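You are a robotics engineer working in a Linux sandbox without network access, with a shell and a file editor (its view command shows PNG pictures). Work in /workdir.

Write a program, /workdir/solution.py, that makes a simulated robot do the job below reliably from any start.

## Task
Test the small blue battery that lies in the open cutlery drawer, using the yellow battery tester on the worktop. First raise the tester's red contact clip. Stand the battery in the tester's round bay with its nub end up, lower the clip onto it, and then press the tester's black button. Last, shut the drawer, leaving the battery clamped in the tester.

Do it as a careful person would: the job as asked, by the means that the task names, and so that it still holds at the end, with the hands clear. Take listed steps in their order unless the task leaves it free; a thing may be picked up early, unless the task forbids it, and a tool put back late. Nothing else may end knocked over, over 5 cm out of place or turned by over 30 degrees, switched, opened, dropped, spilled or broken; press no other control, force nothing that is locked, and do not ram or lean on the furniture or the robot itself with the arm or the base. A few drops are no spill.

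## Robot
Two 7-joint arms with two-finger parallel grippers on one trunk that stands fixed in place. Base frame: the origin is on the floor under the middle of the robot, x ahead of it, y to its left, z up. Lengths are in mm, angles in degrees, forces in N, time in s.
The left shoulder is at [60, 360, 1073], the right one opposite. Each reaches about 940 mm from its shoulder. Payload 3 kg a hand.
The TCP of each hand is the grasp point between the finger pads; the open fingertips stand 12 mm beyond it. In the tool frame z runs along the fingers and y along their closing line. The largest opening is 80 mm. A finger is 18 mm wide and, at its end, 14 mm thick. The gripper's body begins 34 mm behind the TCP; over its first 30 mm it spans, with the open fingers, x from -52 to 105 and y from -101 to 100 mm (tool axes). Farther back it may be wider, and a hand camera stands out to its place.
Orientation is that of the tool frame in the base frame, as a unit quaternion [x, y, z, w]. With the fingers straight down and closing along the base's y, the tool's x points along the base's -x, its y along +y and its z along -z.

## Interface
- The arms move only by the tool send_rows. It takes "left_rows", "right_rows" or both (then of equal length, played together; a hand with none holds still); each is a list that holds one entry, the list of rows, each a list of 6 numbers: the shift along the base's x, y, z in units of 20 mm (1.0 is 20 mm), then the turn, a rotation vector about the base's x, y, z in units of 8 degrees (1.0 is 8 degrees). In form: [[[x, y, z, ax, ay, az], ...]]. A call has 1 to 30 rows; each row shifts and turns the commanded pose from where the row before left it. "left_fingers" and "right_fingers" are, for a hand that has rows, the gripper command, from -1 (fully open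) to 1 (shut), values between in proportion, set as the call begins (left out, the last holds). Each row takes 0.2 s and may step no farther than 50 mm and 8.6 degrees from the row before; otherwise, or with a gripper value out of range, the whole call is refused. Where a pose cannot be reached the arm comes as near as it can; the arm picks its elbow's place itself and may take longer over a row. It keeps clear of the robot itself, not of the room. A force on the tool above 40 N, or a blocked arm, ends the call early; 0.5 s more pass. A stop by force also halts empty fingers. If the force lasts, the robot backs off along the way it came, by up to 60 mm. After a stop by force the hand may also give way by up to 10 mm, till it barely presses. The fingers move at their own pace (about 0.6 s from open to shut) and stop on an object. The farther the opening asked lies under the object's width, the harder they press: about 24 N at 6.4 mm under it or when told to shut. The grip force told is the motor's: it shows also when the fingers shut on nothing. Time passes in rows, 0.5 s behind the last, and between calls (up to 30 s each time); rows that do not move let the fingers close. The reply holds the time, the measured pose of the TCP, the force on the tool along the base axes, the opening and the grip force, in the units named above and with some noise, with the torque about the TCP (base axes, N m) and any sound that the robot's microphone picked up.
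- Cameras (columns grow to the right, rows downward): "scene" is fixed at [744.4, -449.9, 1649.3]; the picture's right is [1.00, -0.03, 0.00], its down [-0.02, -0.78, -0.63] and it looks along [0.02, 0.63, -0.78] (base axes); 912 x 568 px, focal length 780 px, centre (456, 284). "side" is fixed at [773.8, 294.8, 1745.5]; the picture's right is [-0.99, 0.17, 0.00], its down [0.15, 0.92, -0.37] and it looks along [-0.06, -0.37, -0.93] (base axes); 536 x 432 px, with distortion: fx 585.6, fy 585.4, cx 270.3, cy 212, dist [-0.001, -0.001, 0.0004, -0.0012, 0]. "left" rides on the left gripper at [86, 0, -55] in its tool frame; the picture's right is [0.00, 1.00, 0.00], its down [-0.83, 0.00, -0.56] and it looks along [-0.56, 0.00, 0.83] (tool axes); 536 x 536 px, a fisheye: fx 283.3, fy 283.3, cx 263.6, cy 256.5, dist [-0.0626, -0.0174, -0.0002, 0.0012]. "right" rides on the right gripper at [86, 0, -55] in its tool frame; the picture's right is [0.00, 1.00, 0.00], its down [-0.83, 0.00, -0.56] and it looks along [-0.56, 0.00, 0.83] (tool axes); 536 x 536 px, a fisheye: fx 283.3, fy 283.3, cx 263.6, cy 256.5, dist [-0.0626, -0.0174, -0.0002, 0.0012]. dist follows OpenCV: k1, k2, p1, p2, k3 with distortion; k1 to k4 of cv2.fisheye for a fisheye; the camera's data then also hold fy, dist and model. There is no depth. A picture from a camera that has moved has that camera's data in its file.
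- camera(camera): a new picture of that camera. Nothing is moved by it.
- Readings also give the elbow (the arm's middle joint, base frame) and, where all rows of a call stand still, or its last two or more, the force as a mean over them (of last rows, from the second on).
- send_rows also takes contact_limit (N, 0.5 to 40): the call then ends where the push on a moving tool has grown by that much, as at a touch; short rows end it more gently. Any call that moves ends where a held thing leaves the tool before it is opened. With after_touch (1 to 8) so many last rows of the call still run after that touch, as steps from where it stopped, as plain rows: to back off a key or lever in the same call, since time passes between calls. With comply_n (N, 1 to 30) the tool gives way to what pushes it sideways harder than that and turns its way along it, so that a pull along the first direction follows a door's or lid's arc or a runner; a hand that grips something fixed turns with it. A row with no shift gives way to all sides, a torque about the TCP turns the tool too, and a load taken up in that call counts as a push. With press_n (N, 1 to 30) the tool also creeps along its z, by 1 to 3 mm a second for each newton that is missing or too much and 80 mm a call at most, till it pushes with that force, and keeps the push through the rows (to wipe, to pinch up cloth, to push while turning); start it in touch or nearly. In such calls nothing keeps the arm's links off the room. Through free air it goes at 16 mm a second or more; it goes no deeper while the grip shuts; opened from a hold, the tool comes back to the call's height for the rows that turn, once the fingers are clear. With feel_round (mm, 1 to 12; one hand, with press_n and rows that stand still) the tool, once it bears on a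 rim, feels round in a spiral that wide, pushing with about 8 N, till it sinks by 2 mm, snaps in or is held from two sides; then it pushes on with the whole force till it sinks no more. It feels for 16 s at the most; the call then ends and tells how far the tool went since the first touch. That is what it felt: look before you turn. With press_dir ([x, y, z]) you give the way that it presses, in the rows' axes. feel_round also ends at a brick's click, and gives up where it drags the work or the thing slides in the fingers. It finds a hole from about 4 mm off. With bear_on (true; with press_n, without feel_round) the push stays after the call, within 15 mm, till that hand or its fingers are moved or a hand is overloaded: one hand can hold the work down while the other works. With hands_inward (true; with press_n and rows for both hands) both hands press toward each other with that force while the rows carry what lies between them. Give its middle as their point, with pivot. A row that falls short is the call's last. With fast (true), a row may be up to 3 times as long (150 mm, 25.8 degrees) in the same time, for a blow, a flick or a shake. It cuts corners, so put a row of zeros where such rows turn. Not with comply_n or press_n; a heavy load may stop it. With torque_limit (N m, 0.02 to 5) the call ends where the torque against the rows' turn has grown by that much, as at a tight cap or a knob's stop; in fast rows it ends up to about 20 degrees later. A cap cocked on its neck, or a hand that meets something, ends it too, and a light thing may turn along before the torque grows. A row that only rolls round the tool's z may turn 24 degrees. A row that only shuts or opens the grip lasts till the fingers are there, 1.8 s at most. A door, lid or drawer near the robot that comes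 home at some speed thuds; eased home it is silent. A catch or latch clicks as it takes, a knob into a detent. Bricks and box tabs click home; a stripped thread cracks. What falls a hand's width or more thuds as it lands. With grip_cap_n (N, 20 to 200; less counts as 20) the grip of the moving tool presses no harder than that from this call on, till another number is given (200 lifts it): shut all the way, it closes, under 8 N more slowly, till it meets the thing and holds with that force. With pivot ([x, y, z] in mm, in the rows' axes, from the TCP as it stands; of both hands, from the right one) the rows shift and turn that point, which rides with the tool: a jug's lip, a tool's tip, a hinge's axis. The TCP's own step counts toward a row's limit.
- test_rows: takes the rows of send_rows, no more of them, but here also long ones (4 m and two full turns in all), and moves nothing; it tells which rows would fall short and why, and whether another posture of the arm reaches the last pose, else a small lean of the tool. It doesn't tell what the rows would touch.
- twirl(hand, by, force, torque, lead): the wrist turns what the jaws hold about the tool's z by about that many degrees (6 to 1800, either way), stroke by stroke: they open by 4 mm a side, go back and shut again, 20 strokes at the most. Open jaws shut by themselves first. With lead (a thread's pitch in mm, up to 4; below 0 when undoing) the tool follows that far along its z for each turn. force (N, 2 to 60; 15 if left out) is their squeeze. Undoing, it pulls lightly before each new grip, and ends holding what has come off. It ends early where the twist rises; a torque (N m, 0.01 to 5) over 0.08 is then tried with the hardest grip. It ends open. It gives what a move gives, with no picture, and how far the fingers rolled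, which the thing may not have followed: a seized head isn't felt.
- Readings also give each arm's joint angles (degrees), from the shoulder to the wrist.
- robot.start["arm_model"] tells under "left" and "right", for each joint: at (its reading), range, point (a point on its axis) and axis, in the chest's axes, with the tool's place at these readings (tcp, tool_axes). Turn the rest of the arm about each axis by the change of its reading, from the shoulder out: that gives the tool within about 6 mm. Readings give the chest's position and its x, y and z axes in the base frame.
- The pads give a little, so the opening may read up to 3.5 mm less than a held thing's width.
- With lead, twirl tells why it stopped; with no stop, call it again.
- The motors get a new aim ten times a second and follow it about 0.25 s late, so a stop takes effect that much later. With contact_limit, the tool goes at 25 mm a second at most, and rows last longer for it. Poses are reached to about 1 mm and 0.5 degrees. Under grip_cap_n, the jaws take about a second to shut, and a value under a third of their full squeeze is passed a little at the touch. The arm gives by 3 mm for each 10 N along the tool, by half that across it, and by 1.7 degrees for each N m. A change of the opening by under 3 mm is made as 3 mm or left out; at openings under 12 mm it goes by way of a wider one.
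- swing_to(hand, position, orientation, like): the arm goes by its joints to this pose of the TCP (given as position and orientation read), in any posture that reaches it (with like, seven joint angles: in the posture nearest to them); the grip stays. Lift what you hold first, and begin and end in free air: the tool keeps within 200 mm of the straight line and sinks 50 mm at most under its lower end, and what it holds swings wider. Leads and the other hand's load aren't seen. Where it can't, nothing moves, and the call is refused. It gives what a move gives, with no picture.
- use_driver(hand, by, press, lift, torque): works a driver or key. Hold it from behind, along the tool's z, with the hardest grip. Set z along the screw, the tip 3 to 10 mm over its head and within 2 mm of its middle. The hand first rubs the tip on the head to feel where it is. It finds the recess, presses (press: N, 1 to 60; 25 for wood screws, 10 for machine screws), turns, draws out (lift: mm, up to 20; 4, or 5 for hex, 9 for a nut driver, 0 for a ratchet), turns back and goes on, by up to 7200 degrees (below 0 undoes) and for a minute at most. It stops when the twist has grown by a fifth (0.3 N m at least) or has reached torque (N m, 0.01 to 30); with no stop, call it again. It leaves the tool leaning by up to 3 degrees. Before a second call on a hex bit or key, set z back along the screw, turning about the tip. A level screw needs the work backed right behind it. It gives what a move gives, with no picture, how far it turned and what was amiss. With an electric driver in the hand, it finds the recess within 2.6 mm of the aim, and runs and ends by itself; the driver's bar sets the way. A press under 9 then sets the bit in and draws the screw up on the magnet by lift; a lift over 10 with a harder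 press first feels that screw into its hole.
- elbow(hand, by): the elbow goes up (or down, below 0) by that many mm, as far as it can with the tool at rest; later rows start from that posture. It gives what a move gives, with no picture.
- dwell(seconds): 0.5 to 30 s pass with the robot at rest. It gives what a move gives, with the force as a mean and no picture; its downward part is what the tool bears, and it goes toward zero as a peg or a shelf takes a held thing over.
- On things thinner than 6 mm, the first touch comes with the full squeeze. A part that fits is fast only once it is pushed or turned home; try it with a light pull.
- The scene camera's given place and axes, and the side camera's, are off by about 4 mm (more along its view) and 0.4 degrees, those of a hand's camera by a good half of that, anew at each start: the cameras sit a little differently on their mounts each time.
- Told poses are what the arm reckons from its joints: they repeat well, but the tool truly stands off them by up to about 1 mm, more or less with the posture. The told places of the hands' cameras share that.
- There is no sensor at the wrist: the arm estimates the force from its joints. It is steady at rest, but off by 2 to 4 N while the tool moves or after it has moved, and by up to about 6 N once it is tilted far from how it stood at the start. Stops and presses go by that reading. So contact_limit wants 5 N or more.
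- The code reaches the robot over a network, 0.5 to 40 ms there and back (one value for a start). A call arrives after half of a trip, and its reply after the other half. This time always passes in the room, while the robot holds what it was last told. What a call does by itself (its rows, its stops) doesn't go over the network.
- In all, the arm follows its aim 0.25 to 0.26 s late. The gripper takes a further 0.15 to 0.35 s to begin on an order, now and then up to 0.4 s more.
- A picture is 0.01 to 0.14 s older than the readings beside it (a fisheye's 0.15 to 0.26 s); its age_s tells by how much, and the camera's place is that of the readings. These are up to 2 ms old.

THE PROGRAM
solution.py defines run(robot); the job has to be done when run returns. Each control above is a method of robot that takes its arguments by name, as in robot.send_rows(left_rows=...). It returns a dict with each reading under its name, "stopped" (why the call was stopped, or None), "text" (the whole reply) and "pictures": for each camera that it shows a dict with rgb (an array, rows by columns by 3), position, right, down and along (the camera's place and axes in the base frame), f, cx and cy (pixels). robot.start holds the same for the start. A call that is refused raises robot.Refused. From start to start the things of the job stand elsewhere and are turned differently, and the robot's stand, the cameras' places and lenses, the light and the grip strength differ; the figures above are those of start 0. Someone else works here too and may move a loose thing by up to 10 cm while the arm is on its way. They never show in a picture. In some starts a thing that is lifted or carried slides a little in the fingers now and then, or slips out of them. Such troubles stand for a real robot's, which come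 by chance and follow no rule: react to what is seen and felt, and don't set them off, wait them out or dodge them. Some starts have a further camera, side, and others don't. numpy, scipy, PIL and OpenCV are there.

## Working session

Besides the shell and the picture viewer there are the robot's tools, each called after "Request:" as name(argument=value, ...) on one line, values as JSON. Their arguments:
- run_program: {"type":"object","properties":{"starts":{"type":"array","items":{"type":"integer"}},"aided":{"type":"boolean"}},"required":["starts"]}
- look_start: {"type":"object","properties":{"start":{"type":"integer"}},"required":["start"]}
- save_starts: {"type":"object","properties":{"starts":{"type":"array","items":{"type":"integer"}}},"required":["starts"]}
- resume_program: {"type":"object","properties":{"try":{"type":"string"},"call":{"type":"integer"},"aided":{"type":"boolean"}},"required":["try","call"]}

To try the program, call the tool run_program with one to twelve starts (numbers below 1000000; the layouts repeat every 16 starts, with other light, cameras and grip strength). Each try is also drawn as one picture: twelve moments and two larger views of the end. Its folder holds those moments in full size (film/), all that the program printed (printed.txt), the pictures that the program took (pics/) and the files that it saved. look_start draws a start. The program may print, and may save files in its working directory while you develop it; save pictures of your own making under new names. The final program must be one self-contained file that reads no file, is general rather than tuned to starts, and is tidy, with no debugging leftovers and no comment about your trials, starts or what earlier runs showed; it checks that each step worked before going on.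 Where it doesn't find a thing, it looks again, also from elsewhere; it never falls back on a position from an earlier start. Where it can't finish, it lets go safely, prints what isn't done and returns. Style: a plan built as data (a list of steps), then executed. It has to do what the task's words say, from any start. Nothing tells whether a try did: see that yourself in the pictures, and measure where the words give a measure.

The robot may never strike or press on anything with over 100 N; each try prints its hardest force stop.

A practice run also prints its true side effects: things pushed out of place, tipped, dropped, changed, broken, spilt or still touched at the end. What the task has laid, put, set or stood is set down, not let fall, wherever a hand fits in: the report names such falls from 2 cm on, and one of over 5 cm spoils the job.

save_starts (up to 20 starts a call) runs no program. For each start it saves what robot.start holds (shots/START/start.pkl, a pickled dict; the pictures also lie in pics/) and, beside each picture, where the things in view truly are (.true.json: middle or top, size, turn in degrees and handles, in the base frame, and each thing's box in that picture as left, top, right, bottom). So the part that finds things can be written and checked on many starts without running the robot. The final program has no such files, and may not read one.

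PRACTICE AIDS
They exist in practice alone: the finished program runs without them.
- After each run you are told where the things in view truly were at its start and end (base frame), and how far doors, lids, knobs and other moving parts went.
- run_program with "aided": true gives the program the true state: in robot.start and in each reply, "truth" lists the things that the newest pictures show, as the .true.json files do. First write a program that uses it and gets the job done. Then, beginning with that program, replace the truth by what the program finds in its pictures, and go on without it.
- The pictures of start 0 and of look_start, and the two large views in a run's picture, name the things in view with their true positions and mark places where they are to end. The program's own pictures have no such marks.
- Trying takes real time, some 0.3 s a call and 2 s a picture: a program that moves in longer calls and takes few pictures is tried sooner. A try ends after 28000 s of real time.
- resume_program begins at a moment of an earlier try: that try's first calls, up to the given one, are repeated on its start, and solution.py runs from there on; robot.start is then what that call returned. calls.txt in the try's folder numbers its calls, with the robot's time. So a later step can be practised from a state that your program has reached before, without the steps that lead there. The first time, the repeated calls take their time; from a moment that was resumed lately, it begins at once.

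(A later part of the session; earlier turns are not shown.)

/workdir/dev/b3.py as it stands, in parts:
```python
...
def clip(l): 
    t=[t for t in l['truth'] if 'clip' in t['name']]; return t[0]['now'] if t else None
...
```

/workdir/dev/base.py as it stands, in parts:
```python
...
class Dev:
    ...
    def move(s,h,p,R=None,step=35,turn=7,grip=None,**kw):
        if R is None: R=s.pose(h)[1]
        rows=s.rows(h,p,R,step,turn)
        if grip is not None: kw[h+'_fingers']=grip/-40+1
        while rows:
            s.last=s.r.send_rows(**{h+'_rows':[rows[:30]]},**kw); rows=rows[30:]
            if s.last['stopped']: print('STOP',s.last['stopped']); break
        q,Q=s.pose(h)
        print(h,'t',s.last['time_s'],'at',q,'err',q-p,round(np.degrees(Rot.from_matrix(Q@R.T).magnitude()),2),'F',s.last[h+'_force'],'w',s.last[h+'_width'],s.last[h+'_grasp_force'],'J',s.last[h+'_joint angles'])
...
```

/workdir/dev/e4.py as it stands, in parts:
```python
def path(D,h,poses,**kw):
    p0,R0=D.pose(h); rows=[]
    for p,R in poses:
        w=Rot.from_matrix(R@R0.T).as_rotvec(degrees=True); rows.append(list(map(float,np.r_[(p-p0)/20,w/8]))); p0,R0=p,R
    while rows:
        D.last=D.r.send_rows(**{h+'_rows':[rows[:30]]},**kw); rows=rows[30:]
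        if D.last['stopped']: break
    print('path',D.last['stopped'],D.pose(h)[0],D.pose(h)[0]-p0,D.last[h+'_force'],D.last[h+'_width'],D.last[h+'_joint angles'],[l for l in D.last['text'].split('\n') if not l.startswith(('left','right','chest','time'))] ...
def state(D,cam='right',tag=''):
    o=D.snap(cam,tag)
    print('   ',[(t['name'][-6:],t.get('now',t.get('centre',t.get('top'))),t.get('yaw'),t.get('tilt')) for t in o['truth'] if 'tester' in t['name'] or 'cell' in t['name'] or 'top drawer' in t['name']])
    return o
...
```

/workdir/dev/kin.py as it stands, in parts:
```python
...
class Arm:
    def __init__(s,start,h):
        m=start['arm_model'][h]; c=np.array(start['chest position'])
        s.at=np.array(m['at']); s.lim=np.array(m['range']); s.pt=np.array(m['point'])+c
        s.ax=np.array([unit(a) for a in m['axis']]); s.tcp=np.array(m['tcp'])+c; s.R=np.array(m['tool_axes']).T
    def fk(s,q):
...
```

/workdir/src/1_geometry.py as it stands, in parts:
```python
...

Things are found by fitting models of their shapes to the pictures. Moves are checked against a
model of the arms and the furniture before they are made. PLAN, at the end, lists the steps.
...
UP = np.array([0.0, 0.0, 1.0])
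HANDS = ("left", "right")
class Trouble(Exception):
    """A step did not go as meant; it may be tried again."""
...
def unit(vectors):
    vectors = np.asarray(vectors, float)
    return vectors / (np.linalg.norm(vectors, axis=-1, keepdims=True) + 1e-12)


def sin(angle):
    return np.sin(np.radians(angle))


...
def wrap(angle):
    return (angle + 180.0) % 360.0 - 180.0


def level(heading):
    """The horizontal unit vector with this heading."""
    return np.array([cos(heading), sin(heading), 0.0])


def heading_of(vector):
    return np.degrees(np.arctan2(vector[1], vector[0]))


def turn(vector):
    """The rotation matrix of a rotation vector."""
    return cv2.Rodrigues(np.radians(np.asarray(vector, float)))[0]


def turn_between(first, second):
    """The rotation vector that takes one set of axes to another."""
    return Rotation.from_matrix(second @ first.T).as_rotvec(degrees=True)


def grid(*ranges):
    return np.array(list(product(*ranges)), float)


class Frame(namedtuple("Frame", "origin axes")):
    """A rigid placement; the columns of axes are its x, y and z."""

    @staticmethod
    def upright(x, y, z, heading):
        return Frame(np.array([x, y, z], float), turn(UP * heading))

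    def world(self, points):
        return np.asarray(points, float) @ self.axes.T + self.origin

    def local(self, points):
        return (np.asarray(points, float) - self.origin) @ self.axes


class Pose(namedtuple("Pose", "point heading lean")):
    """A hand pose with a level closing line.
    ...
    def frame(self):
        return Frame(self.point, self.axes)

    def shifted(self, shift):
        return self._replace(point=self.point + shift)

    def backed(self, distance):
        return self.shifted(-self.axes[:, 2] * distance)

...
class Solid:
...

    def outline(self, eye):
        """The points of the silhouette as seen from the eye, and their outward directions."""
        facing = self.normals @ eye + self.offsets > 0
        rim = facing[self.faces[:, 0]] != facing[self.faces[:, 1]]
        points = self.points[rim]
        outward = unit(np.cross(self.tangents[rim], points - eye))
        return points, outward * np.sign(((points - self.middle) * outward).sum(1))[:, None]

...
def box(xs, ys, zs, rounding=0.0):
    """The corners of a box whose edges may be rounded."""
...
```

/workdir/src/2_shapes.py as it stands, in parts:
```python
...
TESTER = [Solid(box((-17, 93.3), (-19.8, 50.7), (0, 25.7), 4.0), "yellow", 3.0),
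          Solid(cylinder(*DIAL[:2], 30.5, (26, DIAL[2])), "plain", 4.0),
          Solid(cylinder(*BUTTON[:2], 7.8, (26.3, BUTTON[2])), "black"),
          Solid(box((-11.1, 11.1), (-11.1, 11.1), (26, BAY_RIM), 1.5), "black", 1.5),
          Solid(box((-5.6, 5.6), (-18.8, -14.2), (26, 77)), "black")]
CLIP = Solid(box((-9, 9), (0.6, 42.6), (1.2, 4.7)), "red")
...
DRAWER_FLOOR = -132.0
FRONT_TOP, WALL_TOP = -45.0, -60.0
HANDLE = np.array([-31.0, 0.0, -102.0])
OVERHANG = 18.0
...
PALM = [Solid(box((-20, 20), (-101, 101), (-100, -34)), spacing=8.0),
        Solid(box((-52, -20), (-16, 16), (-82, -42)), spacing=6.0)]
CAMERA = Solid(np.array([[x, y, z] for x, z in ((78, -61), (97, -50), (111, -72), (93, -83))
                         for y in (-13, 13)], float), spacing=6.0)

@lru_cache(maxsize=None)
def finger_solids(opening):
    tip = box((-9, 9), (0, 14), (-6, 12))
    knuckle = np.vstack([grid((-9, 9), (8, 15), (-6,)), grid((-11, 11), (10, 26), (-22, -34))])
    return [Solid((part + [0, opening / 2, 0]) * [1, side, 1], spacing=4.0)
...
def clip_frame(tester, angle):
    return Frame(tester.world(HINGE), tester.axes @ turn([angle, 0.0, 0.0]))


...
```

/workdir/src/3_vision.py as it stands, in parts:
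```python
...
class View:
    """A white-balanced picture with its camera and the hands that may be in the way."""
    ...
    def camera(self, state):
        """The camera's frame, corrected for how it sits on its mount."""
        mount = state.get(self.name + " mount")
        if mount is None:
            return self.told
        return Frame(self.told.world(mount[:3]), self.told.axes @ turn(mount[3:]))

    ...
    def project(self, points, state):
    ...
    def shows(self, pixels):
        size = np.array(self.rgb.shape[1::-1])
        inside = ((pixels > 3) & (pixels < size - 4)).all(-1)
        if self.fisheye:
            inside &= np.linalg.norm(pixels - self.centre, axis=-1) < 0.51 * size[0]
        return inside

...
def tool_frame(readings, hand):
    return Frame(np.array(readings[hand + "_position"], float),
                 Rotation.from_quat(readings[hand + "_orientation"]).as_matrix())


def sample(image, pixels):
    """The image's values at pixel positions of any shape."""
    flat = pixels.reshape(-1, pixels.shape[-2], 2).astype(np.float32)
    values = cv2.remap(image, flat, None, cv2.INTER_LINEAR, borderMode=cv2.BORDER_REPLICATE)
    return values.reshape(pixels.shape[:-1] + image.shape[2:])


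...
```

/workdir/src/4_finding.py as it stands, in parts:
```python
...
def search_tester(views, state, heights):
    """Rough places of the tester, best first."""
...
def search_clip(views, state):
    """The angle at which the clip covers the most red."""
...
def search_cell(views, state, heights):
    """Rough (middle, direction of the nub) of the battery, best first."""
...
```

```bash
cd /workdir/src; python3 - <<'E'
s=open('1_geometry.py').read()
s=s.replace('''    @staticmethod
    def placing(''','''    def way_to(self, goal, stride, twist):
        """Poses from here to the goal, no farther apart than the stride and the twist."""
        turning = np.hypot(goal.heading - self.heading, goal.lean - self.lean)
        count = int(max(np.linalg.norm(goal.point - self.point) / stride, turning / twist)) + 1
        return [Pose(*(a + (b - a) * (i + 1) / count for a, b in zip(self, goal)))
                for i in range(count)]

    @staticmethod
    def placing(''')
s=s.replace('''    def outline(self, eye):''','''    def skin(self, spacing=12.0):
        """Points spread over the edges and faces."""
        points = grid(*[np.linspace(low, high, int((high - low) / spacing) + 2)
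                        for low, high in zip(self.points.min(0), self.points.max(0))])
        depth = (points @ self.normals.T + self.offsets).max(1)
        return np.vstack([self.points, points[(depth < 0.01) & (depth > -2.0)]])

    def outline(self, eye):''')
open('1_geometry.py','w').write(s)
s=open('2_shapes.py').read()
s=s.replace('''

@lru_cache(maxsize=None)
def finger_solids''','''
UPPER_TIP, LOWER_TIP = np.array([9.0, 0.0, 12.0]), np.array([-9.0, 0.0, 12.0])
# The battery's middle when it is held for standing it up: 45 degrees off the fingers, by its nub end.
HELD_CELL = (15.0 * np.array([1.0, 0.0, 1.0]) + 8.5 * np.array([-1.0, 0.0, 1.0])) * sin(45)


@lru_cache(maxsize=None)
def finger_solids''')
open('2_shapes.py','w').write(s)
E
cat > 5_arms.py <<'E'
# ------------------------------------------------------------------------- the arms in the room

class Arm:
    """The kinematics of one arm, from the model that the robot gives."""

    def __init__(self, start, hand):
        model = start["arm_model"][hand]
        chest = Frame(np.array(start["chest position"]), np.array(start["chest axes"]).T)
        self.at = np.array(model["at"])
        self.low, self.high = np.array(model["range"]).T + [[4.0], [-4.0]]
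        self.low[3] = 33.0  # the elbow does not straighten any further
        self.points, self.axes = chest.world(model["point"]), unit(model["axis"]) @ chest.axes.T
        self.tool = Frame(chest.world(model["tcp"]), chest.axes @ np.array(model["tool_axes"]).T)
        self.bulge = 55.0 if hand == "left" else -55.0

    def place(self, joints):
        """The tool's frame and each joint's point and axis."""
        moved, points, axes = Frame(np.zeros(3), np.eye(3)), [], []
        for point, axis, change in zip(self.points, self.axes, joints - self.at):
            points.append(moved.world(point))
            axes.append(moved.axes @ axis)
            turned = moved.axes @ turn(axis * change)
            moved = Frame(points[-1] - turned @ point, turned)
        tool = Frame(moved.world(self.tool.origin), moved.axes @ self.tool.axes)
        return tool, np.array(points), np.array(axes)

    def solve(self, goal, joints):
        """Joint angles near the given ones that bring the tool to the goal, or None."""
        for _ in range(25):
            tool, points, axes = self.place(joints)
            error = np.concatenate([(goal.origin - tool.origin) / 300.0,
                                    cv2.Rodrigues(goal.axes @ tool.axes.T)[0].ravel()])
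            if np.linalg.norm(error) < 0.003:
                return joints
            jacobian = np.vstack([np.cross(axes, tool.origin - points).T / 300.0, axes.T])
            for _ in range(2):
                damped = jacobian @ jacobian.T + 0.002 * np.eye(6)
                step = np.degrees(jacobian.T @ np.linalg.solve(damped, error))
                jacobian = jacobian * np.where(step > 0, joints < self.high, joints > self.low)
            joints = np.clip(joints + np.clip(step, -15.0, 15.0), self.low, self.high)
        return None

    def balls(self, joints):
        """Centres and radii of balls that cover the wrist and the forearm."""
        tool, points, axes = self.place(joints)
        forearm = np.linspace(points[5], points[3], 6)
        wrist = tool.world(grid((0,), (0,), (-125, -165, -205, -245)))
        bumps = tool.world(grid((0,), (-65, 65), (-138,)))
        centres = np.vstack([forearm, forearm[:2] + self.bulge * axes[5], wrist, bumps])
        return centres, np.repeat([62.0, 55.0, 50.0, 33.0], [6, 2, 4, 2])


@lru_cache(maxsize=None)
def hand_points(opening, tips):
    """Points on the hand's surface, in the tool frame, with or without the finger tips."""
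    points = np.vstack([solid.skin() for solid in PALM + [CAMERA] + finger_solids(opening)])
    return points if tips else points[points[:, 2] < -10.0]


class Room:
    """Obstacles: boxes, each given as (frame, corners, distance to keep from it)."""

    def __init__(self, blocks):
        lows = np.array([corners.min(0) for _, corners, _ in blocks])
        highs = np.array([corners.max(0) for _, corners, _ in blocks])
        self.axes = np.array([frame.axes for frame, _, _ in blocks])
        self.middles = np.array([frame.origin @ frame.axes for frame, _, _ in blocks])
        self.middles += (lows + highs) / 2
        self.halves = (highs - lows) / 2
        self.margins = np.array([margin for _, _, margin in blocks])

    def gap(self, points, radii=0.0):
        """How far the points, or balls, keep from the obstacles."""
        beyond = abs(points @ self.axes - self.middles[:, None]) - self.halves[:, None]
        gaps = np.linalg.norm(np.maximum(beyond, 0.0), axis=2) + np.minimum(beyond.max(2), 0.0)
        return (gaps - self.margins[:, None] - radii).min()


def furniture(state):
    """The blocks of the tester, the cupboard and the drawer, as far as they are known."""
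    if "tester" not in state:
        return []
    tester = Frame.upright(*state["tester"])
    blocks = [(tester, solid.points, 3.0) for solid in TESTER]
    blocks.append((clip_frame(tester, state["clip"][0]), CLIP.points, 4.0))
    if "drawer" not in state:
        return blocks + [(tester, box((-900, 900), (-900, 900), (-900, 0)), 10.0)]
    drawer, edge = Frame.upright(*state["drawer"]), state["edge"]
    return blocks + [(drawer, box(*sides), margin) for sides, margin in (
        (((edge + 4, 900), (-900, 900), (-36, -10)), 8.0),
        (((edge + OVERHANG, 900), (-900, 900), (-900, -36)), 3.0),
        (((0, edge + OVERHANG), (-206, 206), (-190, DRAWER_FLOOR)), -2.0),
        (((0, 19), (-240, 240), (-190, FRONT_TOP)), 5.0),
        (((19, 30), (-206, 206), (-190, WALL_TOP)), 4.0),
        (((0, edge + OVERHANG), (-206, -198), (-190, WALL_TOP)), 6.0),
        (((0, edge + OVERHANG), (198, 206), (-190, WALL_TOP)), 6.0),
        (((HANDLE[0] - 6, 0), (-100, 100), (HANDLE[2] - 6, HANDLE[2] + 6)), 4.0))]


def wound(pose):
    """The same pose with its heading within the wrist's range."""
    return pose._replace(heading=(pose.heading + 228.0) % 360.0 - 228.0)


class Body:
    """The robot: its readings, checked moves and pictures, and what it has found so far."""

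    def __init__(self, robot):
        self.robot, self.readings = robot, robot.start
        self.arms = {hand: Arm(robot.start, hand) for hand in HANDS}
        self.cameras = list(robot.start["pictures"])
        self.state = {name + " mount": np.zeros(6) for name in self.cameras}
        self.headings = dict.fromkeys(HANDS, 0.0)
        self.settled = True

    def pose(self, hand):
        tool = tool_frame(self.readings, hand)
        heading = self.headings[hand] + wrap(heading_of(tool.axes[:, 1]) - 90 - self.headings[hand])
        return Pose(tool.origin, heading, np.degrees(np.arctan2(tool.axes[2, 0], -tool.axes[2, 2])))

    def joints(self, hand):
        return np.array(self.readings[hand + "_joint angles"], float)

    def width(self, hand):
        return self.readings[hand + "_width"]

    def look(self, *cameras):
        if not self.settled:
            self.readings, self.settled = self.robot.dwell(seconds=0.5), True
        return [View(name, self.robot.camera(camera=name)["pictures"][name], self.readings)
                for name in cameras]

    def send(self, hand, rows, **options):
        self.readings = self.robot.send_rows(**{hand + "_rows": [rows]}, **options)
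        self.settled = False

    def grip(self, hand, opening):
        if abs(self.width(hand) - opening) > 1.5:
            self.send(hand, [[0.0] * 6] * 6, **{hand + "_fingers": 1.0 - opening / 40.0})

    def play(self, hand, poses, **options):
        """Go through the poses, one a row. Tells whether something stopped the hand."""
        for first in range(0, len(poses), 30):
            batch = poses[first:first + 30]
            frames = [tool_frame(self.readings, hand)] + [pose.frame for pose in batch]
            self.send(hand, [[*map(float, (b.origin - a.origin) / 20.0),
                              *map(float, turn_between(a.axes, b.axes) / 8.0)]
                             for a, b in zip(frames, frames[1:])], **options)
            tool = tool_frame(self.readings, hand)
            misfits = [np.linalg.norm([*(tool.origin - frame.origin) / 2.0,
                                       *turn_between(tool.axes, frame.axes)]) for frame in frames]
            if np.argmin(misfits):
                self.headings[hand] = batch[np.argmin(misfits) - 1].heading
            if self.readings["stopped"]:
                return True
            if misfits[-1] > 4.0:
                raise Trouble(f"the {hand} hand did not get where it was sent")
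        return False

    def slide(self, hand, goal, stride=10.0):
        """Go straight to a pose; nothing is to be met on the way."""
        if self.play(hand, self.pose(hand).way_to(wound(goal), stride, 7.0)):
            raise Trouble(f"the {hand} hand was stopped: {self.readings['stopped']}")

    def feel(self, hand, goal, force, stride=2.0):
        """Go straight towards a pose until something is touched. Tells whether it was."""
        return self.play(hand, self.pose(hand).way_to(wound(goal), stride, 2.0),
                         contact_limit=force)

    def room(self, hand):
        """What this hand has to keep clear of: the furniture and the other arm."""
        other = HANDS[hand == "left"]
        tool = tool_frame(self.readings, other)
        parts = PALM + [CAMERA] + finger_solids(round(self.width(other)))
        balls = zip(*self.arms[other].balls(self.joints(other)))
        return Room(furniture(self.state) + [(tool, solid.points, 15.0) for solid in parts]
                    + [(Frame(centre, np.eye(3)), np.zeros((1, 3)), radius + 15.0)
                       for centre, radius in balls])

    def follows(self, hand, poses, joints, room):
        """The joint angles after going through the poses with the arm clear, or None."""
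        for pose in poses:
            joints = self.arms[hand].solve(pose.frame, joints)
            if joints is None or room.gap(*self.arms[hand].balls(joints)) < 0.0:
                return None
        return joints

    def can_take(self, hand, poses, opening, room, tips=True):
        """Whether the hand fits at all of these poses and the arm reaches them."""
        poses = [wound(pose) for pose in poses]
        points = hand_points(opening, tips)
        if any(room.gap(pose.frame.world(points)) < 0.0 for pose in poses):
            return False
        arm = self.arms[hand]
        joints = arm.at
        for pose in Pose(arm.tool.origin, 0.0, 0.0).way_to(poses[0], 120.0, 25.0):
            solved = arm.solve(pose.frame, joints)
            joints = joints if solved is None else solved
        return self.follows(hand, poses, joints, room) is not None

    def routes(self, start, goal):
        """Ways from one pose to another, each a list of poses; the shortest come first."""
        found = [[goal]]
        for away, off, rise in product((0.0, 70.0), (0.0, 70.0), (0.0, 50.0, 110.0, 180.0)):
            first, last = start.backed(away), goal.backed(off)
            top = max(first.point[2], last.point[2]) + rise
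            overs = [pose.shifted(UP * (top - pose.point[2])) for pose in (first, last)]
            found.append([first, *overs, last, goal])
            if "drawer" in self.state:
                hub = Frame.upright(*self.state["drawer"]).world([120.0, 0.0, 30.0 + rise])
                found.append([first, start._replace(point=hub), goal._replace(point=hub), last, goal])
        return sorted(found, key=lambda route: sum(
            len(a.way_to(b, 10.0, 2.5)) for a, b in zip([start] + route, route)))

    def go(self, hand, goal, load=None, stride=30.0):
        """Take the hand, and the points of what it holds, to a pose by a clear way."""
        start, goal, room = self.pose(hand), wound(goal), self.room(hand)
        points = hand_points(round(self.width(hand)), True)
        points = points if load is None else np.vstack([points, load])
        ends = [(pose.point, room.gap(pose.frame.world(points))) for pose in (start, goal)]

        def clear(pose):
            needed = min(gap - 1.0 + 0.1 * np.linalg.norm(pose.point - end) for end, gap in ends)
            return room.gap(pose.frame.world(points)) >= min(needed, 12.0)

        for route in self.routes(start, goal):
            legs = [(a, b) for a, b in zip([start] + route, route)
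                    if len(a.way_to(b, 0.5, 0.5)) > 1]
            poses = [pose for a, b in legs for pose in a.way_to(b, 12.0, 4.0)]
            if (all(map(clear, poses))
                    and self.follows(hand, poses[::-2][::-1], self.joints(hand), room) is not None):
                for _, pose in legs:
                    self.slide(hand, pose, stride)
                return
        raise Trouble(f"there is no clear way for the {hand} hand")


E
```

```text
(no output)
```

```bash
cd /workdir/src; cat >> 4_finding.py <<'E'
def needle_angle(view, state):
    """The direction, in the tester's frame, of the darkest spoke on the dial's scale."""
    angles = np.arange(-150.0, -29.0, 3.0)
    spokes = np.array([[DIAL + 1.5 * UP + radius * level(angle) for radius in range(6, 15)]
                       for angle in angles])
    pixels = view.project(Frame.upright(*state["tester"]).world(spokes), state)
    return angles[np.median(sample(view.maps["black"], pixels), axis=1).argmax()]


def clutter(view, state, points):
    """The share of these points at which the view shows an edge."""
    pixels = view.project(points, state)
    shade = view.maps["black"]
    edges = abs(shade - cv2.GaussianBlur(shade, (0, 0), 3.0)) > 0.03
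    return np.where(view.shows(pixels), sample(edges.astype(np.float32), pixels[None])[0], 0.3).mean()


E
cat > 6_job.py <<'E'
# -------------------------------------------------------------------------------------- grasps

# nub_turn: the nub's heading less the hand's, once held. flat_lean: the lean that lays it flat.
Grasp = namedtuple("Grasp", "pose opening width nub_turn flat_lean")


def tip_depth(lean):
    """How far the finger tips reach below the TCP."""
    return UPPER_TIP[0] * abs(sin(lean)) + UPPER_TIP[2] * cos(lean)


def rise_of(nub):
    return np.degrees(np.arcsin(np.clip(nub[2], -1.0, 1.0)))


def standing_grasps(middle, nub):
    """The grasps from which the battery can be stood up."""
    rise = rise_of(nub)
    headings = (-60.0, 0.0, -120.0) if rise > 80.0 else (heading_of(nub),)
    return [Grasp(Pose.placing(HELD_CELL, middle, heading, 45.0 - rise), 26, 14.0, 0.0, 45.0)
            for heading in headings if rise > -5.0]


def moving_grasps(middle, nub):
    """(awkwardness, grasp) for the grasps with which the battery can be laid down elsewhere."""
    rise, found = rise_of(nub), []
    ways = [(side, skew, along) for side in (0, 180) for skew, along in (
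        (0, 0), (0, -8), (0, 8), (0, -16), (0, 16), (-12, 0), (12, 0), (-24, 0), (24, 0),
        (-36, 0), (36, 0))]
    if not rise:
        ways += [(side, skew, 0) for side in (-90, 90) for skew in (0, -8, 8)]
    for (side, skew, along), lean in product(ways, (0, -14, -27, 15, 30, 45)):
        ends = abs(side) == 90
        pose = Pose.placing(np.array([-0.1 * lean, 0.0, 6.0]), middle + along * nub,
                            heading_of(nub) - side + skew, lean)
        if not rise:
            pose.point[2] = middle[2] - CELL_RADIUS + tip_depth(lean) + 0.5
        flat_lean = lean + rise * cos(side)
        opening = 66 if ends else round(26 + abs(skew) / 2.5)
        if -28.0 <= flat_lean <= 46.0:
            found.append((abs(skew) / 8.0 + abs(along) / 12.0 + abs(lean) / 40.0 + 2.5 * ends,
                          Grasp(pose, opening, 50.0 if ends else 14.0, side, flat_lean)))
    return found


# ------------------------------------------------------------------------------------- the job

MOUNT_SLACK = np.array([2.0, 2.0, 2.0, 0.25, 0.25, 0.25])
PARKED = {"left": Pose(np.array([560.0, 300.0, 1180.0]), 0.0, 0.0),
          "right": Pose(np.array([560.0, -340.0, 1180.0]), 0.0, 0.0)}


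def aimed(target, heading, lean, distance):
    """The pose from which the hand's camera looks at a target."""
    return Pose.placing(LENS + LENS_AXIS * distance, target, heading, lean)


class Job(Body):
    """The steps of the job, and the checks on them."""

    def __init__(self, robot):
        super().__init__(robot)
        self.grasp = None
        self.failed_grasps = []
        self.drawer_views = []
        self.swing = 0.0
        self.drawer_gap = None

    @property
    def tester(self):
        return Frame.upright(*self.state["tester"])

    @property
    def drawer(self):
        return Frame.upright(*self.state["drawer"])

    def park(self, hand):
        if len(self.pose(hand).way_to(PARKED[hand], 5.0, 2.0)) > 1:
            self.go(hand, PARKED[hand], stride=40.0)

    def first_possible(self, options, opening=0, tips=True):
        """The index of the first (hand, poses) that can be done."""
        for index, (hand, poses) in enumerate(options):
            if self.can_take(hand, poses, opening, Room(furniture(self.state)), tips):
                return index
        raise Trouble("no hand can get there")

    # ---- seeing

    def see_tester(self, views, heights=None, mounts=0.0):
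        """Find the tester and its clip in the views. Tells how far it is from its last place."""
        known = self.state.get("tester")
        slack = {"tester": [8.0, 8.0, 0.1 if heights is None else 8.0, 6.0], "clip": [12.0]}
        slack.update({view.name + " mount": mounts * MOUNT_SLACK for view in views if mounts})

        def places():
            if known is not None:
                yield known
            yield from search_tester(views, self.state, known[2:3] if heights is None else heights)

        for place in places():
            state = dict(self.state, tester=place)
            state["clip"] = np.array([search_clip(views, state)])
            state, shares = refine(views, state, ["tester"], slack, (10.0, 6.0, 4.0, 2.5, 1.5))
            if shares["tester"] > 0.5:
                if shares["clip"] < 0.4:
                    state["clip"] = self.state.get("clip", state["clip"])
                self.state, self.clip_seen = state, shares["clip"] >= 0.4
                change = state["tester"] - (place if known is None else known)
                return np.linalg.norm([*change[:2], wrap(change[3])])
        raise Trouble("the tester was not seen")

    def see_cell(self, views, heights):
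        """Find the battery in the views. Tells how far it is from its last place."""
        worktop = self.state["tester"][2]
        rests = worktop + CELL_RADIUS + np.array([DRAWER_FLOOR, 0.0])
        last = [self.state.get(key, np.zeros(3)) for key in ("cell", "nub")]
        for middle, nub in search_cell(views, self.state, heights):
            state = dict(self.state, cell=middle, nub=nub)
            if len(views) > 1 or last[1][2]:
                slack = {"cell": [5.0, 5.0, 5.0 if len(views) > 1 else 1.0], "nub": [0.25] * 3}
                state, shares = refine(views, state, ["cell"], slack)
                flat = abs(rise_of(unit(state["nub"]))) < 10.0
            else:
                flat = True
            if flat:
                rest = rests[abs(rests - state["cell"][2]).argmin()]
                height = rest if abs(rest - state["cell"][2]) < 4.0 else state["cell"][2]
                state.update(cell=np.array([*state["cell"][:2], height]),
                             nub=level(heading_of(state["nub"])))
                state, shares = refine(views, state, ["cell"],
                                       {"cell": [4.0, 4.0, 0.0], "nub": [0.2, 0.2, 0.0]})
            if shares["cell"] > 0.45:
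                self.state = dict(state, nub=unit(state["nub"]))
                return max(np.linalg.norm(self.state["cell"] - last[0]),
                           CELL_HALF * np.linalg.norm(self.state["nub"] - last[1]))
        raise Trouble("the battery was not seen")

    def see_both(self, views, middle, nub, leeway=1.0):
        """Fit the tester and the battery, expected about here, together. Tells whether it is there."""
        slack = {"tester": [2.0, 2.0, 0.1, 1.5], "clip": [8.0], "cell": [3.0 * leeway] * 3,
                 "nub": [0.12 * leeway] * 3}
        slack.update({view.name + " mount": 0.4 * MOUNT_SLACK for view in views[1:]})
        state, shares = refine(views, dict(self.state, cell=middle, nub=nub), ["tester", "cell"],
                               slack)
        if shares["tester"] < 0.45 or shares["cell"] < 0.45:
            return False
        self.state = dict(state, nub=unit(state["nub"]))
        return True

    def approach(self, ways, path, opening=0, tips=False, load=None):
        """Go to the start of a path at the tester, following the tester if it has been moved.

        ways lists (hand, heading in the tester's frame, lean); the first that can be done is taken.
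        """
        def options():
            return [(hand, path(self.tester, self.state["tester"][3] + heading, lean))
                    for hand, heading, lean in ways]

        for _ in range(4):
            index = self.first_possible(options(), opening, tips)
            hand, poses = options()[index]
            if load is None:
                self.grip(hand, opening)
            if not self.can_take(hand, poses, opening, self.room(hand), tips):
                self.park(HANDS[hand == "left"])
            self.go(hand, poses[0], load)
            views = self.look(hand)
            if self.see_tester(views) < 6.0:
                return hand, options()[index][1], views[0]
        raise Trouble("the tester does not stay in its place")

    # ---- the survey

    def spot_tester(self):
        """Find the tester from afar: where the hands stand, or else from other places."""
        heights = np.arange(600.0, 1100.0, 5.0)
        for shift in (None, (-40, -170, 60), (60, -80, 40), (-40, 60, 100)):
            if shift is not None:
                self.grip("left", 80)
                self.park("right")
                self.go("left", PARKED["left"].shifted(shift))
            views = self.look(*self.cameras)
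            try:
                self.see_tester(views, heights, mounts=0.6)
                return views
            except Trouble:
                continue
        raise Trouble("the tester was not found")

    def survey(self):
        far_views = self.spot_tester()
        self.state["left mount"] = np.zeros(6)
        self.park("right")
        self.grip("left", 80)
        views = []
        for heading, lean in ((-60.0, -38.0), (0.0, -28.0), (110.0, 45.0)):
            middle = self.tester.world([25.0, 15.0, 35.0])
            options = [("left", [aimed(middle, heading, lean + more * np.sign(lean), distance)])
                       for more, distance in ((0, 180), (8, 200), (12, 250), (12, 320))]
            self.go("left", options[self.first_possible(options, 80)][1][0])
            views += self.look("left")
            if self.see_tester(views[-1:], self.state["tester"][2:3]) > 25.0 and len(views) > 1:
                raise Trouble("the tester was moved while it was measured")
        self.see_tester(views, self.state["tester"][2:3], mounts=1.0)
        drawer, edge, clearness = search_drawer(far_views + views, self.state)
        if clearness < 0.15:
            raise Trouble("the drawer was not found")
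        self.state.update(drawer=drawer, edge=edge)

    # ---- the clip

    def raise_clip(self):
        def path(tester, heading, lean):
            arc = [HINGE + 31.0 * np.array([0.0, cos(a), sin(a)]) for a in range(-22, 104, 5)]
            spots = [arc[0] + [0, 40, 5], arc[0] + [0, 15, 0], *arc, arc[-1] + [0, 70, 10]]
            return [Pose.placing(UPPER_TIP, tester.world(spot), heading, lean) for spot in spots]

        if self.state["clip"][0] > 93.0:
            return
        ways = [(hand, heading, 60.0) for heading in (90, 75, 105, 60, 120) for hand in HANDS]
        hand, poses, _ = self.approach(ways, path)
        self.slide(hand, poses[1])
        stopped = self.play(hand, self.pose(hand).way_to(poses[2], 3.0, 2.0) + poses[3:-1],
                            contact_limit=10.0)
        self.slide(hand, self.pose(hand).shifted(self.tester.axes @ [0, 70, 10 * (not stopped)]))
        self.see_tester(self.look(hand))

    def clip_is_up(self):
        return self.state["clip"][0] > 93.0

    def lower_clip(self):
        def path(tester, heading, lean):
            arc = [HINGE + [4.0 * np.sign(cos(heading - self.state["tester"][3])), 30.0 * cos(a),
                            30.0 * sin(a)] for a in range(150, 17, -6)]
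            corner = np.array([-9.0 * np.sign(lean), 0.0, 12.0])
            shift = -14.0 * tester.axes[:, 1]
            return [Pose.placing(corner, tester.world(spot) + shift, heading, lean)
                    for spot in [arc[0] + 45.0 * UP, *arc]]

        ways = [(hand, heading, lean) for heading in (0, -12, 12, -25, 25) for lean in (-50, -40)
                for hand in HANDS[::-1]]
        hand, poses, _ = self.approach(ways, path)
        self.slide(hand, poses[1])
        if not self.play(hand, poses[2:], contact_limit=10.0):
            self.feel(hand, poses[-1].shifted(-10.0 * UP), 6.0, stride=1.0)
        self.slide(hand, self.pose(hand).shifted(25.0 * UP))
        self.watch(hand)

    def clip_is_down(self):
        return self.clip_seen and self.state["clip"][0] < 6.0 and self.cell_stands()

    def watch(self, hand):
        """Look at the bay from the side."""
        def path(tester, heading, lean):
            return [aimed(tester.world([0.0, 0.0, 65.0]), heading, lean, 215.0)]

        ways = [(hand, heading, lean) for heading in (0, 20, -20) for lean in (-48, -38)]
        view = self.approach(ways, path, tips=True)[2]
        self.cell_seen = self.see_both([view], self.tester.world([0, 0, BAY_FLOOR + CELL_HALF]), UP)

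    # ---- the battery

    def holds_cell(self):
        return self.grasp is not None and abs(self.width("left") - self.grasp.width) < 4.5

    def load(self):
        """Points round the battery, wherever it may sit in the fingers."""
        along = Pose(0.0, 0.0, self.grasp.flat_lean).axes.T @ level(self.grasp.nub_turn)
        return np.array([0.0, 0.0, 8.0]) + np.outer(np.linspace(-40.0, 20.0, 7), along)

    def find_cell(self):
        """Look for the battery in the drawer, and else on the worktop."""
        if self.holds_cell():
            self.lay_down()
        self.grasp = None
        self.park("right")
        self.grip("left", 80)
        heights = self.state["tester"][2] + np.arange(DRAWER_FLOOR + 3.0, 90.0, 4.0)
        middle = self.state["edge"] / 2
        pairs = [[(middle, 70, DRAWER_FLOOR, 0, -3), (middle, -70, DRAWER_FLOOR, 0, -3)],
                 [(middle, 0, DRAWER_FLOOR, 60, 25), (middle, 0, DRAWER_FLOOR, -70, 10)],
                 [(middle + 220, 130, 0, 0, -25), (middle + 220, -70, 0, 0, -25)]]
        for pair in pairs:
            views = []
            for *spot, heading, lean in pair:
                self.go("left", aimed(self.drawer.world(spot), heading, lean, 330.0))
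                views += self.look("left")
            self.drawer_views = self.drawer_views or views
            try:
                self.see_cell(views, heights)
                return
            except Trouble:
                continue
        raise Trouble("the battery was not found")

    def possible(self, grasp, room):
        fresh = all(len(grasp.pose.way_to(wound(old), 5.0, 10.0)) > 1 for old in self.failed_grasps)
        poses = [grasp.pose.backed(distance) for distance in (45.0, 20.0, 0.0)]
        return fresh and self.can_take("left", poses, grasp.opening, room)

    def standing_grasp(self):
        room = self.room("left")
        grasps = standing_grasps(self.state["cell"], self.state["nub"])
        return next((grasp for grasp in grasps if self.possible(grasp, room)), None)

    def moving_grasp(self):
        room = self.room("left")

        def cost(item):
            awkwardness, grasp = item
            points = grasp.pose.frame.world(hand_points(grasp.opening, False))
            return awkwardness + max(0.0, 10.0 - room.gap(points)) / 3.0

        grasps = sorted(moving_grasps(self.state["cell"], self.state["nub"]), key=cost)
        return next((grasp for _, grasp in grasps
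                     if self.possible(grasp, room) and self.laying_pose(grasp)), None)

    def laying_pose(self, grasp):
        """Where to lay the battery on clear drawer floor, so that it can then be stood up."""
        room = self.room("left")
        places = []
        for heading, y in product((85.0, -90.0), range(-90, 91, 15)):
            middle = self.drawer.world([self.state["edge"] / 2 + 8.0, y, DRAWER_FLOOR + CELL_RADIUS])
            floor = Frame.upright(*middle, heading + self.state["drawer"][3]).world(
                grid(range(-50, 101, 4), range(-36, 37, 4), (-CELL_RADIUS,)))
            floor = floor[np.linalg.norm(floor - self.state["cell"], axis=1) > 36.0]
            mess = np.mean([clutter(view, self.state, floor) for view in self.drawer_views])
            places.append((mess + abs(y) / 3000.0 + 0.03 * (heading < 0), middle, heading))
        for _, middle, heading in sorted(places, key=lambda place: place[0])[:6]:
            heading += self.state["drawer"][3]
            pose = Pose(middle + UP * (tip_depth(grasp.flat_lean) + 1.0 - CELL_RADIUS),
                        heading - grasp.nub_turn, grasp.flat_lean)
            if (self.can_take("left", [pose.shifted(45.0 * UP), pose], grasp.opening, room)
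                    and self.possible(standing_grasps(middle, level(heading))[0], room)):
                return pose, middle, level(heading)
        return None

    def pick(self, choose):
        """Take the battery with the chosen grasp, after a last look from close by."""
        for _ in range(4):
            grasp = choose()
            if grasp is None:
                raise Trouble("there is no room to take the battery")
            self.go("left", grasp.pose.backed(45.0))
            self.grip("left", grasp.opening)
            before = self.state["cell"]
            if self.see_cell(self.look("left"), self.state["cell"][2:]) < 3.0:
                break
        else:
            raise Trouble("the battery does not stay in its place")
        pose = grasp.pose.shifted(self.state["cell"] - before)
        self.failed_grasps.append(pose)
        try:
            if self.state["nub"][2]:
                blocked = self.feel("left", pose, 7.0, stride=4.0)
            else:
                blocked = self.feel("left", pose.shifted(6.0 * UP), 7.0, stride=5.0)
                if not blocked and self.feel("left", pose.shifted(-6.0 * UP), 6.0, stride=1.0):
                    blocked = self.pose("left").point[2] > pose.point[2] + 5.0
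                    self.slide("left", self.pose("left").shifted(0.7 * UP))
            if blocked:
                raise Trouble("the fingers met something on their way to the battery")
            self.grip("left", 0)
            self.grasp = grasp
            if not self.holds_cell():
                self.grasp = None
                self.grip("left", grasp.opening)
                raise Trouble("the fingers missed the battery")
        finally:
            self.slide("left", pose.shifted(5.0 * UP).backed(25.0))
        self.failed_grasps.pop()

    def lay_down(self):
        found = self.laying_pose(self.grasp)
        if found is None:
            raise Trouble("there is no clear place to lay the battery")
        pose, middle, nub = found
        self.go("left", pose.shifted(22.0 * UP), self.load(), stride=20.0)
        if self.feel("left", pose.shifted(-6.0 * UP), 6.0, stride=1.5):
            self.slide("left", self.pose("left").shifted(0.3 * UP))
        self.grip("left", self.grasp.opening)
        self.grasp = None
        self.state.update(cell=middle, nub=nub)
        self.slide("left", pose.shifted(40.0 * UP))

    def turn_cell(self):
        if self.standing_grasp() is None:
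            self.pick(self.moving_grasp)
            self.lay_down()

    def take_cell(self):
        self.pick(self.standing_grasp)

    def stand_cell(self):
        held = [HELD_CELL, -unit([1.0, 0.0, 1.0])]

        def over_bay(heading, height, aside=0.0):
            """The pose that has the battery upright with its foot at this height."""
            middle, nub = held
            return Pose.placing(middle - CELL_HALF * nub, self.tester.world([0.0, aside, height]),
                                heading, np.degrees(np.arctan2(nub[0], -nub[2])))

        def path(tester, heading, lean):
            return [over_bay(heading, BAY_RIM + 18.0, 18.0), over_bay(heading, BAY_FLOOR)]

        def measure(*cameras):
            views = self.look(*cameras)
            tool = tool_frame(self.readings, "left")
            if not self.see_both(views, tool.world(held[0]), tool.axes @ held[1]):
                raise Trouble("the battery was not seen in the fingers")
            held[:] = tool.local(self.state["cell"]), tool.axes.T @ self.state["nub"]

        ways = [("left", heading, -45.0) for heading in (-90, -75, -60, -105, -45, -120)]
        heading = self.approach(ways, path, 26, True, self.load())[1][0].heading
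        measure("left")
        self.watch_from_right()
        self.slide("left", over_bay(heading, BAY_RIM + 6.0), stride=5.0)
        for _ in range(5):
            measure("left", "right")
            goal = over_bay(heading, BAY_RIM + 4.0)
            foot = self.tester.local(self.state["cell"] - CELL_HALF * self.state["nub"])
            if np.linalg.norm(foot[:2]) < 0.5 and abs(goal.lean - self.pose("left").lean) < 2.5:
                break
            self.slide("left", goal, stride=3.0)
        top = self.pose("left")
        self.feel("left", top.shifted(UP * (BAY_FLOOR - 4.0 - foot[2])), 6.0, stride=1.0)
        if foot[2] - top.point[2] + self.pose("left").point[2] > BAY_FLOOR + 5.0:
            self.slide("left", top.shifted(8.0 * UP), stride=4.0)
            raise Trouble("the battery did not go into the bay")
        self.grip("left", 26)
        self.grasp = None
        self.slide("left", self.pose("left").shifted(45.0 * -level(heading) + 20.0 * UP))
        self.cell_seen = self.see_both(self.look("left", "right"),
                                       self.tester.world([0, 0, BAY_FLOOR + CELL_HALF]), UP)

    def watch_from_right(self):
        yaw = self.state["tester"][3]
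        poses = [aimed(self.tester.world([0.0, 0.0, 65.0]), yaw + heading, lean, distance)
                 for distance in (215.0, 280.0) for heading in (0, 20, 40) for lean in (-48, -38)]
        room = self.room("right")
        pose = next((pose for pose in poses if self.can_take("right", [pose], 0, room)), None)
        if pose is None:
            raise Trouble("the right hand cannot look at the bay")
        self.grip("right", 0)
        self.go("right", pose)
        views = self.look("right")
        state, shares = refine(views, self.state, ["tester"], {"right mount": MOUNT_SLACK},
                               (8.0, 5.0, 3.0, 1.5))
        if shares["tester"] < 0.45:
            raise Trouble("the right hand's camera does not see the tester")
        self.state = state

    def cell_stands(self):
        off = self.tester.local(self.state["cell"]) - [0.0, 0.0, BAY_FLOOR + CELL_HALF]
        return self.cell_seen and np.linalg.norm(off) < 5.0 and self.state["nub"][2] > 0.97

    # ---- the button

    def press_button(self):
        def path(tester, heading, lean):
            corner = LOWER_TIP if lean > 0 else UPPER_TIP
            return [Pose.placing(corner, tester.world(BUTTON + shift), heading, lean)
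                    for shift in ([0, 20, 35], [0, 0, 6], [0, 0, -2])]

        ways = [(hand, heading, 45.0) for heading in (90, 70, 110, 50, 130) for hand in HANDS]
        hand, poses, view = self.approach(ways, path)
        rest = needle_angle(view, self.state)
        self.slide(hand, poses[1])
        if self.feel(hand, poses[2].shifted(-4.0 * UP), 9.0, stride=1.0):
            self.swing = abs(needle_angle(self.look(hand)[0], self.state) - rest)
        self.slide(hand, poses[1])
        self.slide(hand, poses[0])

    def needle_swung(self):
        return self.swing > 12.0

    # ---- the drawer

    def shut_drawer(self):
        home = self.state["edge"] + OVERHANG

        def push(x):
            lean = np.interp(home - x, (20.0, 300.0), (-68.0, -30.0))
            return Pose.placing(LOWER_TIP, self.drawer.world([x, 0.0, FRONT_TOP - 25.0]),
                                self.state["drawer"][3], lean)

        hands = HANDS if self.drawer.origin[1] < 0.0 else HANDS[::-1]
        hand = hands[self.first_possible([(hand, [push(-25.0)]) for hand in hands])]
        self.park(HANDS[hand == "left"])
        self.grip(hand, 0)
        self.go(hand, push(-25.0))
        places = [*np.arange(-20.0, 20.0, 5.0), *np.arange(20.0, home - 70.0, 12.0),
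                  *np.arange(home - 70.0, home - 30.0, 7.0)]
        stopped = (self.play(hand, [push(x) for x in places])
                   or self.play(hand, [push(x) for x in np.arange(home - 30.0, home + 15.0, 3.0)],
                                contact_limit=12.0))
        tip = self.drawer.local(tool_frame(self.readings, hand).world(LOWER_TIP))[0]
        self.drawer_gap = home - tip if stopped else None
        self.slide(hand, self.pose(hand).shifted(-60.0 * self.drawer.axes[:, 0]))
        self.state["drawer"] = np.array([*self.drawer.world([tip, 0, 0]), self.state["drawer"][3]])
        self.state["edge"] -= tip

    def drawer_is_shut(self):
        return self.drawer_gap is not None and self.drawer_gap < 10.0

    def leave(self):
        for hand in HANDS:
            self.park(hand)


# ------------------------------------------------------------------------------------ the plan

# check: what must hold afterwards. back: the step to go on from when this one has failed.
Step = namedtuple("Step", "name act check back tries")

PLAN = [
    Step("find the tester and the drawer", Job.survey, None, 0, 4),
    Step("raise the clip", Job.raise_clip, Job.clip_is_up, 1, 4),
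    Step("find the battery", Job.find_cell, None, 2, 2),
    Step("lay the battery handy", Job.turn_cell, None, 2, 6),
    Step("take the battery by its nub end", Job.take_cell, Job.holds_cell, 2, 6),
    Step("stand the battery in the bay", Job.stand_cell, Job.cell_stands, 1, 6),
    Step("lower the clip", Job.lower_clip, Job.clip_is_down, 6, 3),
    Step("press the button", Job.press_button, Job.needle_swung, 6, 3),
    Step("shut the drawer", Job.shut_drawer, Job.drawer_is_shut, 8, 3),
    Step("take the hands away", Job.leave, None, 9, 2),
]


def run(robot):
    job = Job(robot)
    failures = [0] * len(PLAN)
    index = 0
    while index < len(PLAN):
        step = PLAN[index]
        try:
            step.act(job)
            if step.check and not step.check(job):
                raise Trouble("the check afterwards failed")
            index += 1
        except (Trouble, robot.Refused) as trouble:
            print(f"Could not {step.name}: {trouble}.")
            failures[index] += 1
            if failures[index] >= step.tries:
                print("Not done:", "; ".join(left.name for left in PLAN[index:]))
                return
            index = step.back
    print("Done.")
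E
cd ..; cat > dev/wrap.py <<'E'


# ======================= development harness (never in the final file)
import pickle as _pk, time as _tm, traceback as _tb
np.set_printoptions(precision=1, suppress=True, linewidth=200)
_LOG=[]; _T={}; _J=[None]; _STATES={}
_look=Body.look
def _note(r):
    for t in r.get('truth') or []: _T[t['name']]=t
class _R:
    def __init__(s,r): s.r=r; s.start=r.start; s.Refused=r.Refused; s.n=0; _note(r.start)
    def __getattr__(s,k):
        def f(**kw):
            o=getattr(s.r,k)(**kw); s.n+=1; _note(o)
            if k=='camera':
                j=_J[0]; _LOG.append(dict(cam=kw['camera'],pic=o['pictures'][kw['camera']],state={a:b for a,b in j.readings.items() if a not in('pictures','truth')},truth=o.get('truth'),est=dict(j.state),n=s.n))
                print(f'  pic {len(_LOG)-1} {kw["camera"]}')
            elif k=='send_rows':
                h='left' if 'left_rows' in kw else 'right'
                snd=[l for l in o['text'].split('\n') if not l.startswith(('left','right','chest','time','stopped in'))]
                ex={a:b for a,b in kw.items() if 'rows' not in a}
                y=tool_frame(o,h).axes
                print(f'   c{s.n} t{o["time_s"]} {h[0]} n{len(kw[h+"_rows"][0])} {ex or ""} p{np.array(o[h+"_position"])} h{heading_of(y[:,1])-90:.0f} l{np.degrees(np.arctan2(y[2,0],-y[2,2])):.0f} F{o[h+"_force"]} w{o[h+"_width"]} J{np.round(o[h+"_joint angles"]).astype(int)}',('STOP '+o['stopped'][:90]) if o['stopped'] else '',snd or '')
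            return o
        return f
_refine=refine
def refine(views,state,things,slack,*a):
    st,q=_refine(views,state,things,slack,*a); s=''
    if 'tester' in things:
        s+=f'tester {st["tester"]} clip {st["clip"][0]:.0f}'
        if 'battery tester bay' in _T: b=_T['battery tester bay']; s+=f' [err {st["tester"]-np.r_[b["top"],b["yaw"]+180]+[0,0,30,0]} clip {_T.get("battery tester contact clip",{}).get("now")}]'
    if 'cell' in things:
        s+=f' cell {st["cell"]} nub {heading_of(st["nub"]):.0f} rise {rise_of(unit(st["nub"])):.0f}'
        if 'alkaline cell' in _T: s+=f' [err {st["cell"]-_T["alkaline cell"]["centre"]}]'
        if 'tester' in things: s+=f' foot {Frame.upright(*st["tester"]).local(st["cell"]-25*unit(st["nub"]))}'
    s+=''.join(f' {k[0]}m{st[k][:3]}' for k in slack if k in('left mount','right mount'))
    print('  fit',s,{k:round(float(v),2) for k,v in q.items() if v})
    return st,q
_sd=search_drawer
def search_drawer(*a):
    o=_sd(*a); d=_T.get('galley top drawer'); print('  drawer',o,d and o[0]-[d['centre'][0]-200,d['centre'][1],910,0]); return o
_na=needle_angle
def needle_angle(*a):
    o=_na(*a); print('  needle',o,_T.get('battery tester needle',{}).get('now'),_T.get('battery tester button',{}).get('now')); return o
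def _wrapstep(i,st):
    def act(job):
        _J[0]=job; t=_tm.process_time()
        print(f'== {i} {st.name} (call {job.robot.n})')
        _STATES[job.robot.n]=(i,dict(job.state),job.grasp,dict(job.headings))
        try: st.act(job)
        finally: print(f'  cpu {_tm.process_time()-t:.1f}')
    return st._replace(act=act)
PLAN[:]=[_wrapstep(i,s) for i,s in enumerate(PLAN)]
_run=run
def run(robot):
    try: _run(_R(robot))
    finally: _pk.dump(_LOG,open('log.pkl','wb'))
E
cat > mk.sh <<'E'
#!/bin/sh
cd /workdir; cat src/*.py > solution.py; [ "$1" = final ] || cat dev/wrap.py >> solution.py; python3 -m py_compile solution.py
E
chmod +x mk.sh; ./mk.sh
```

```text
(no output)
```

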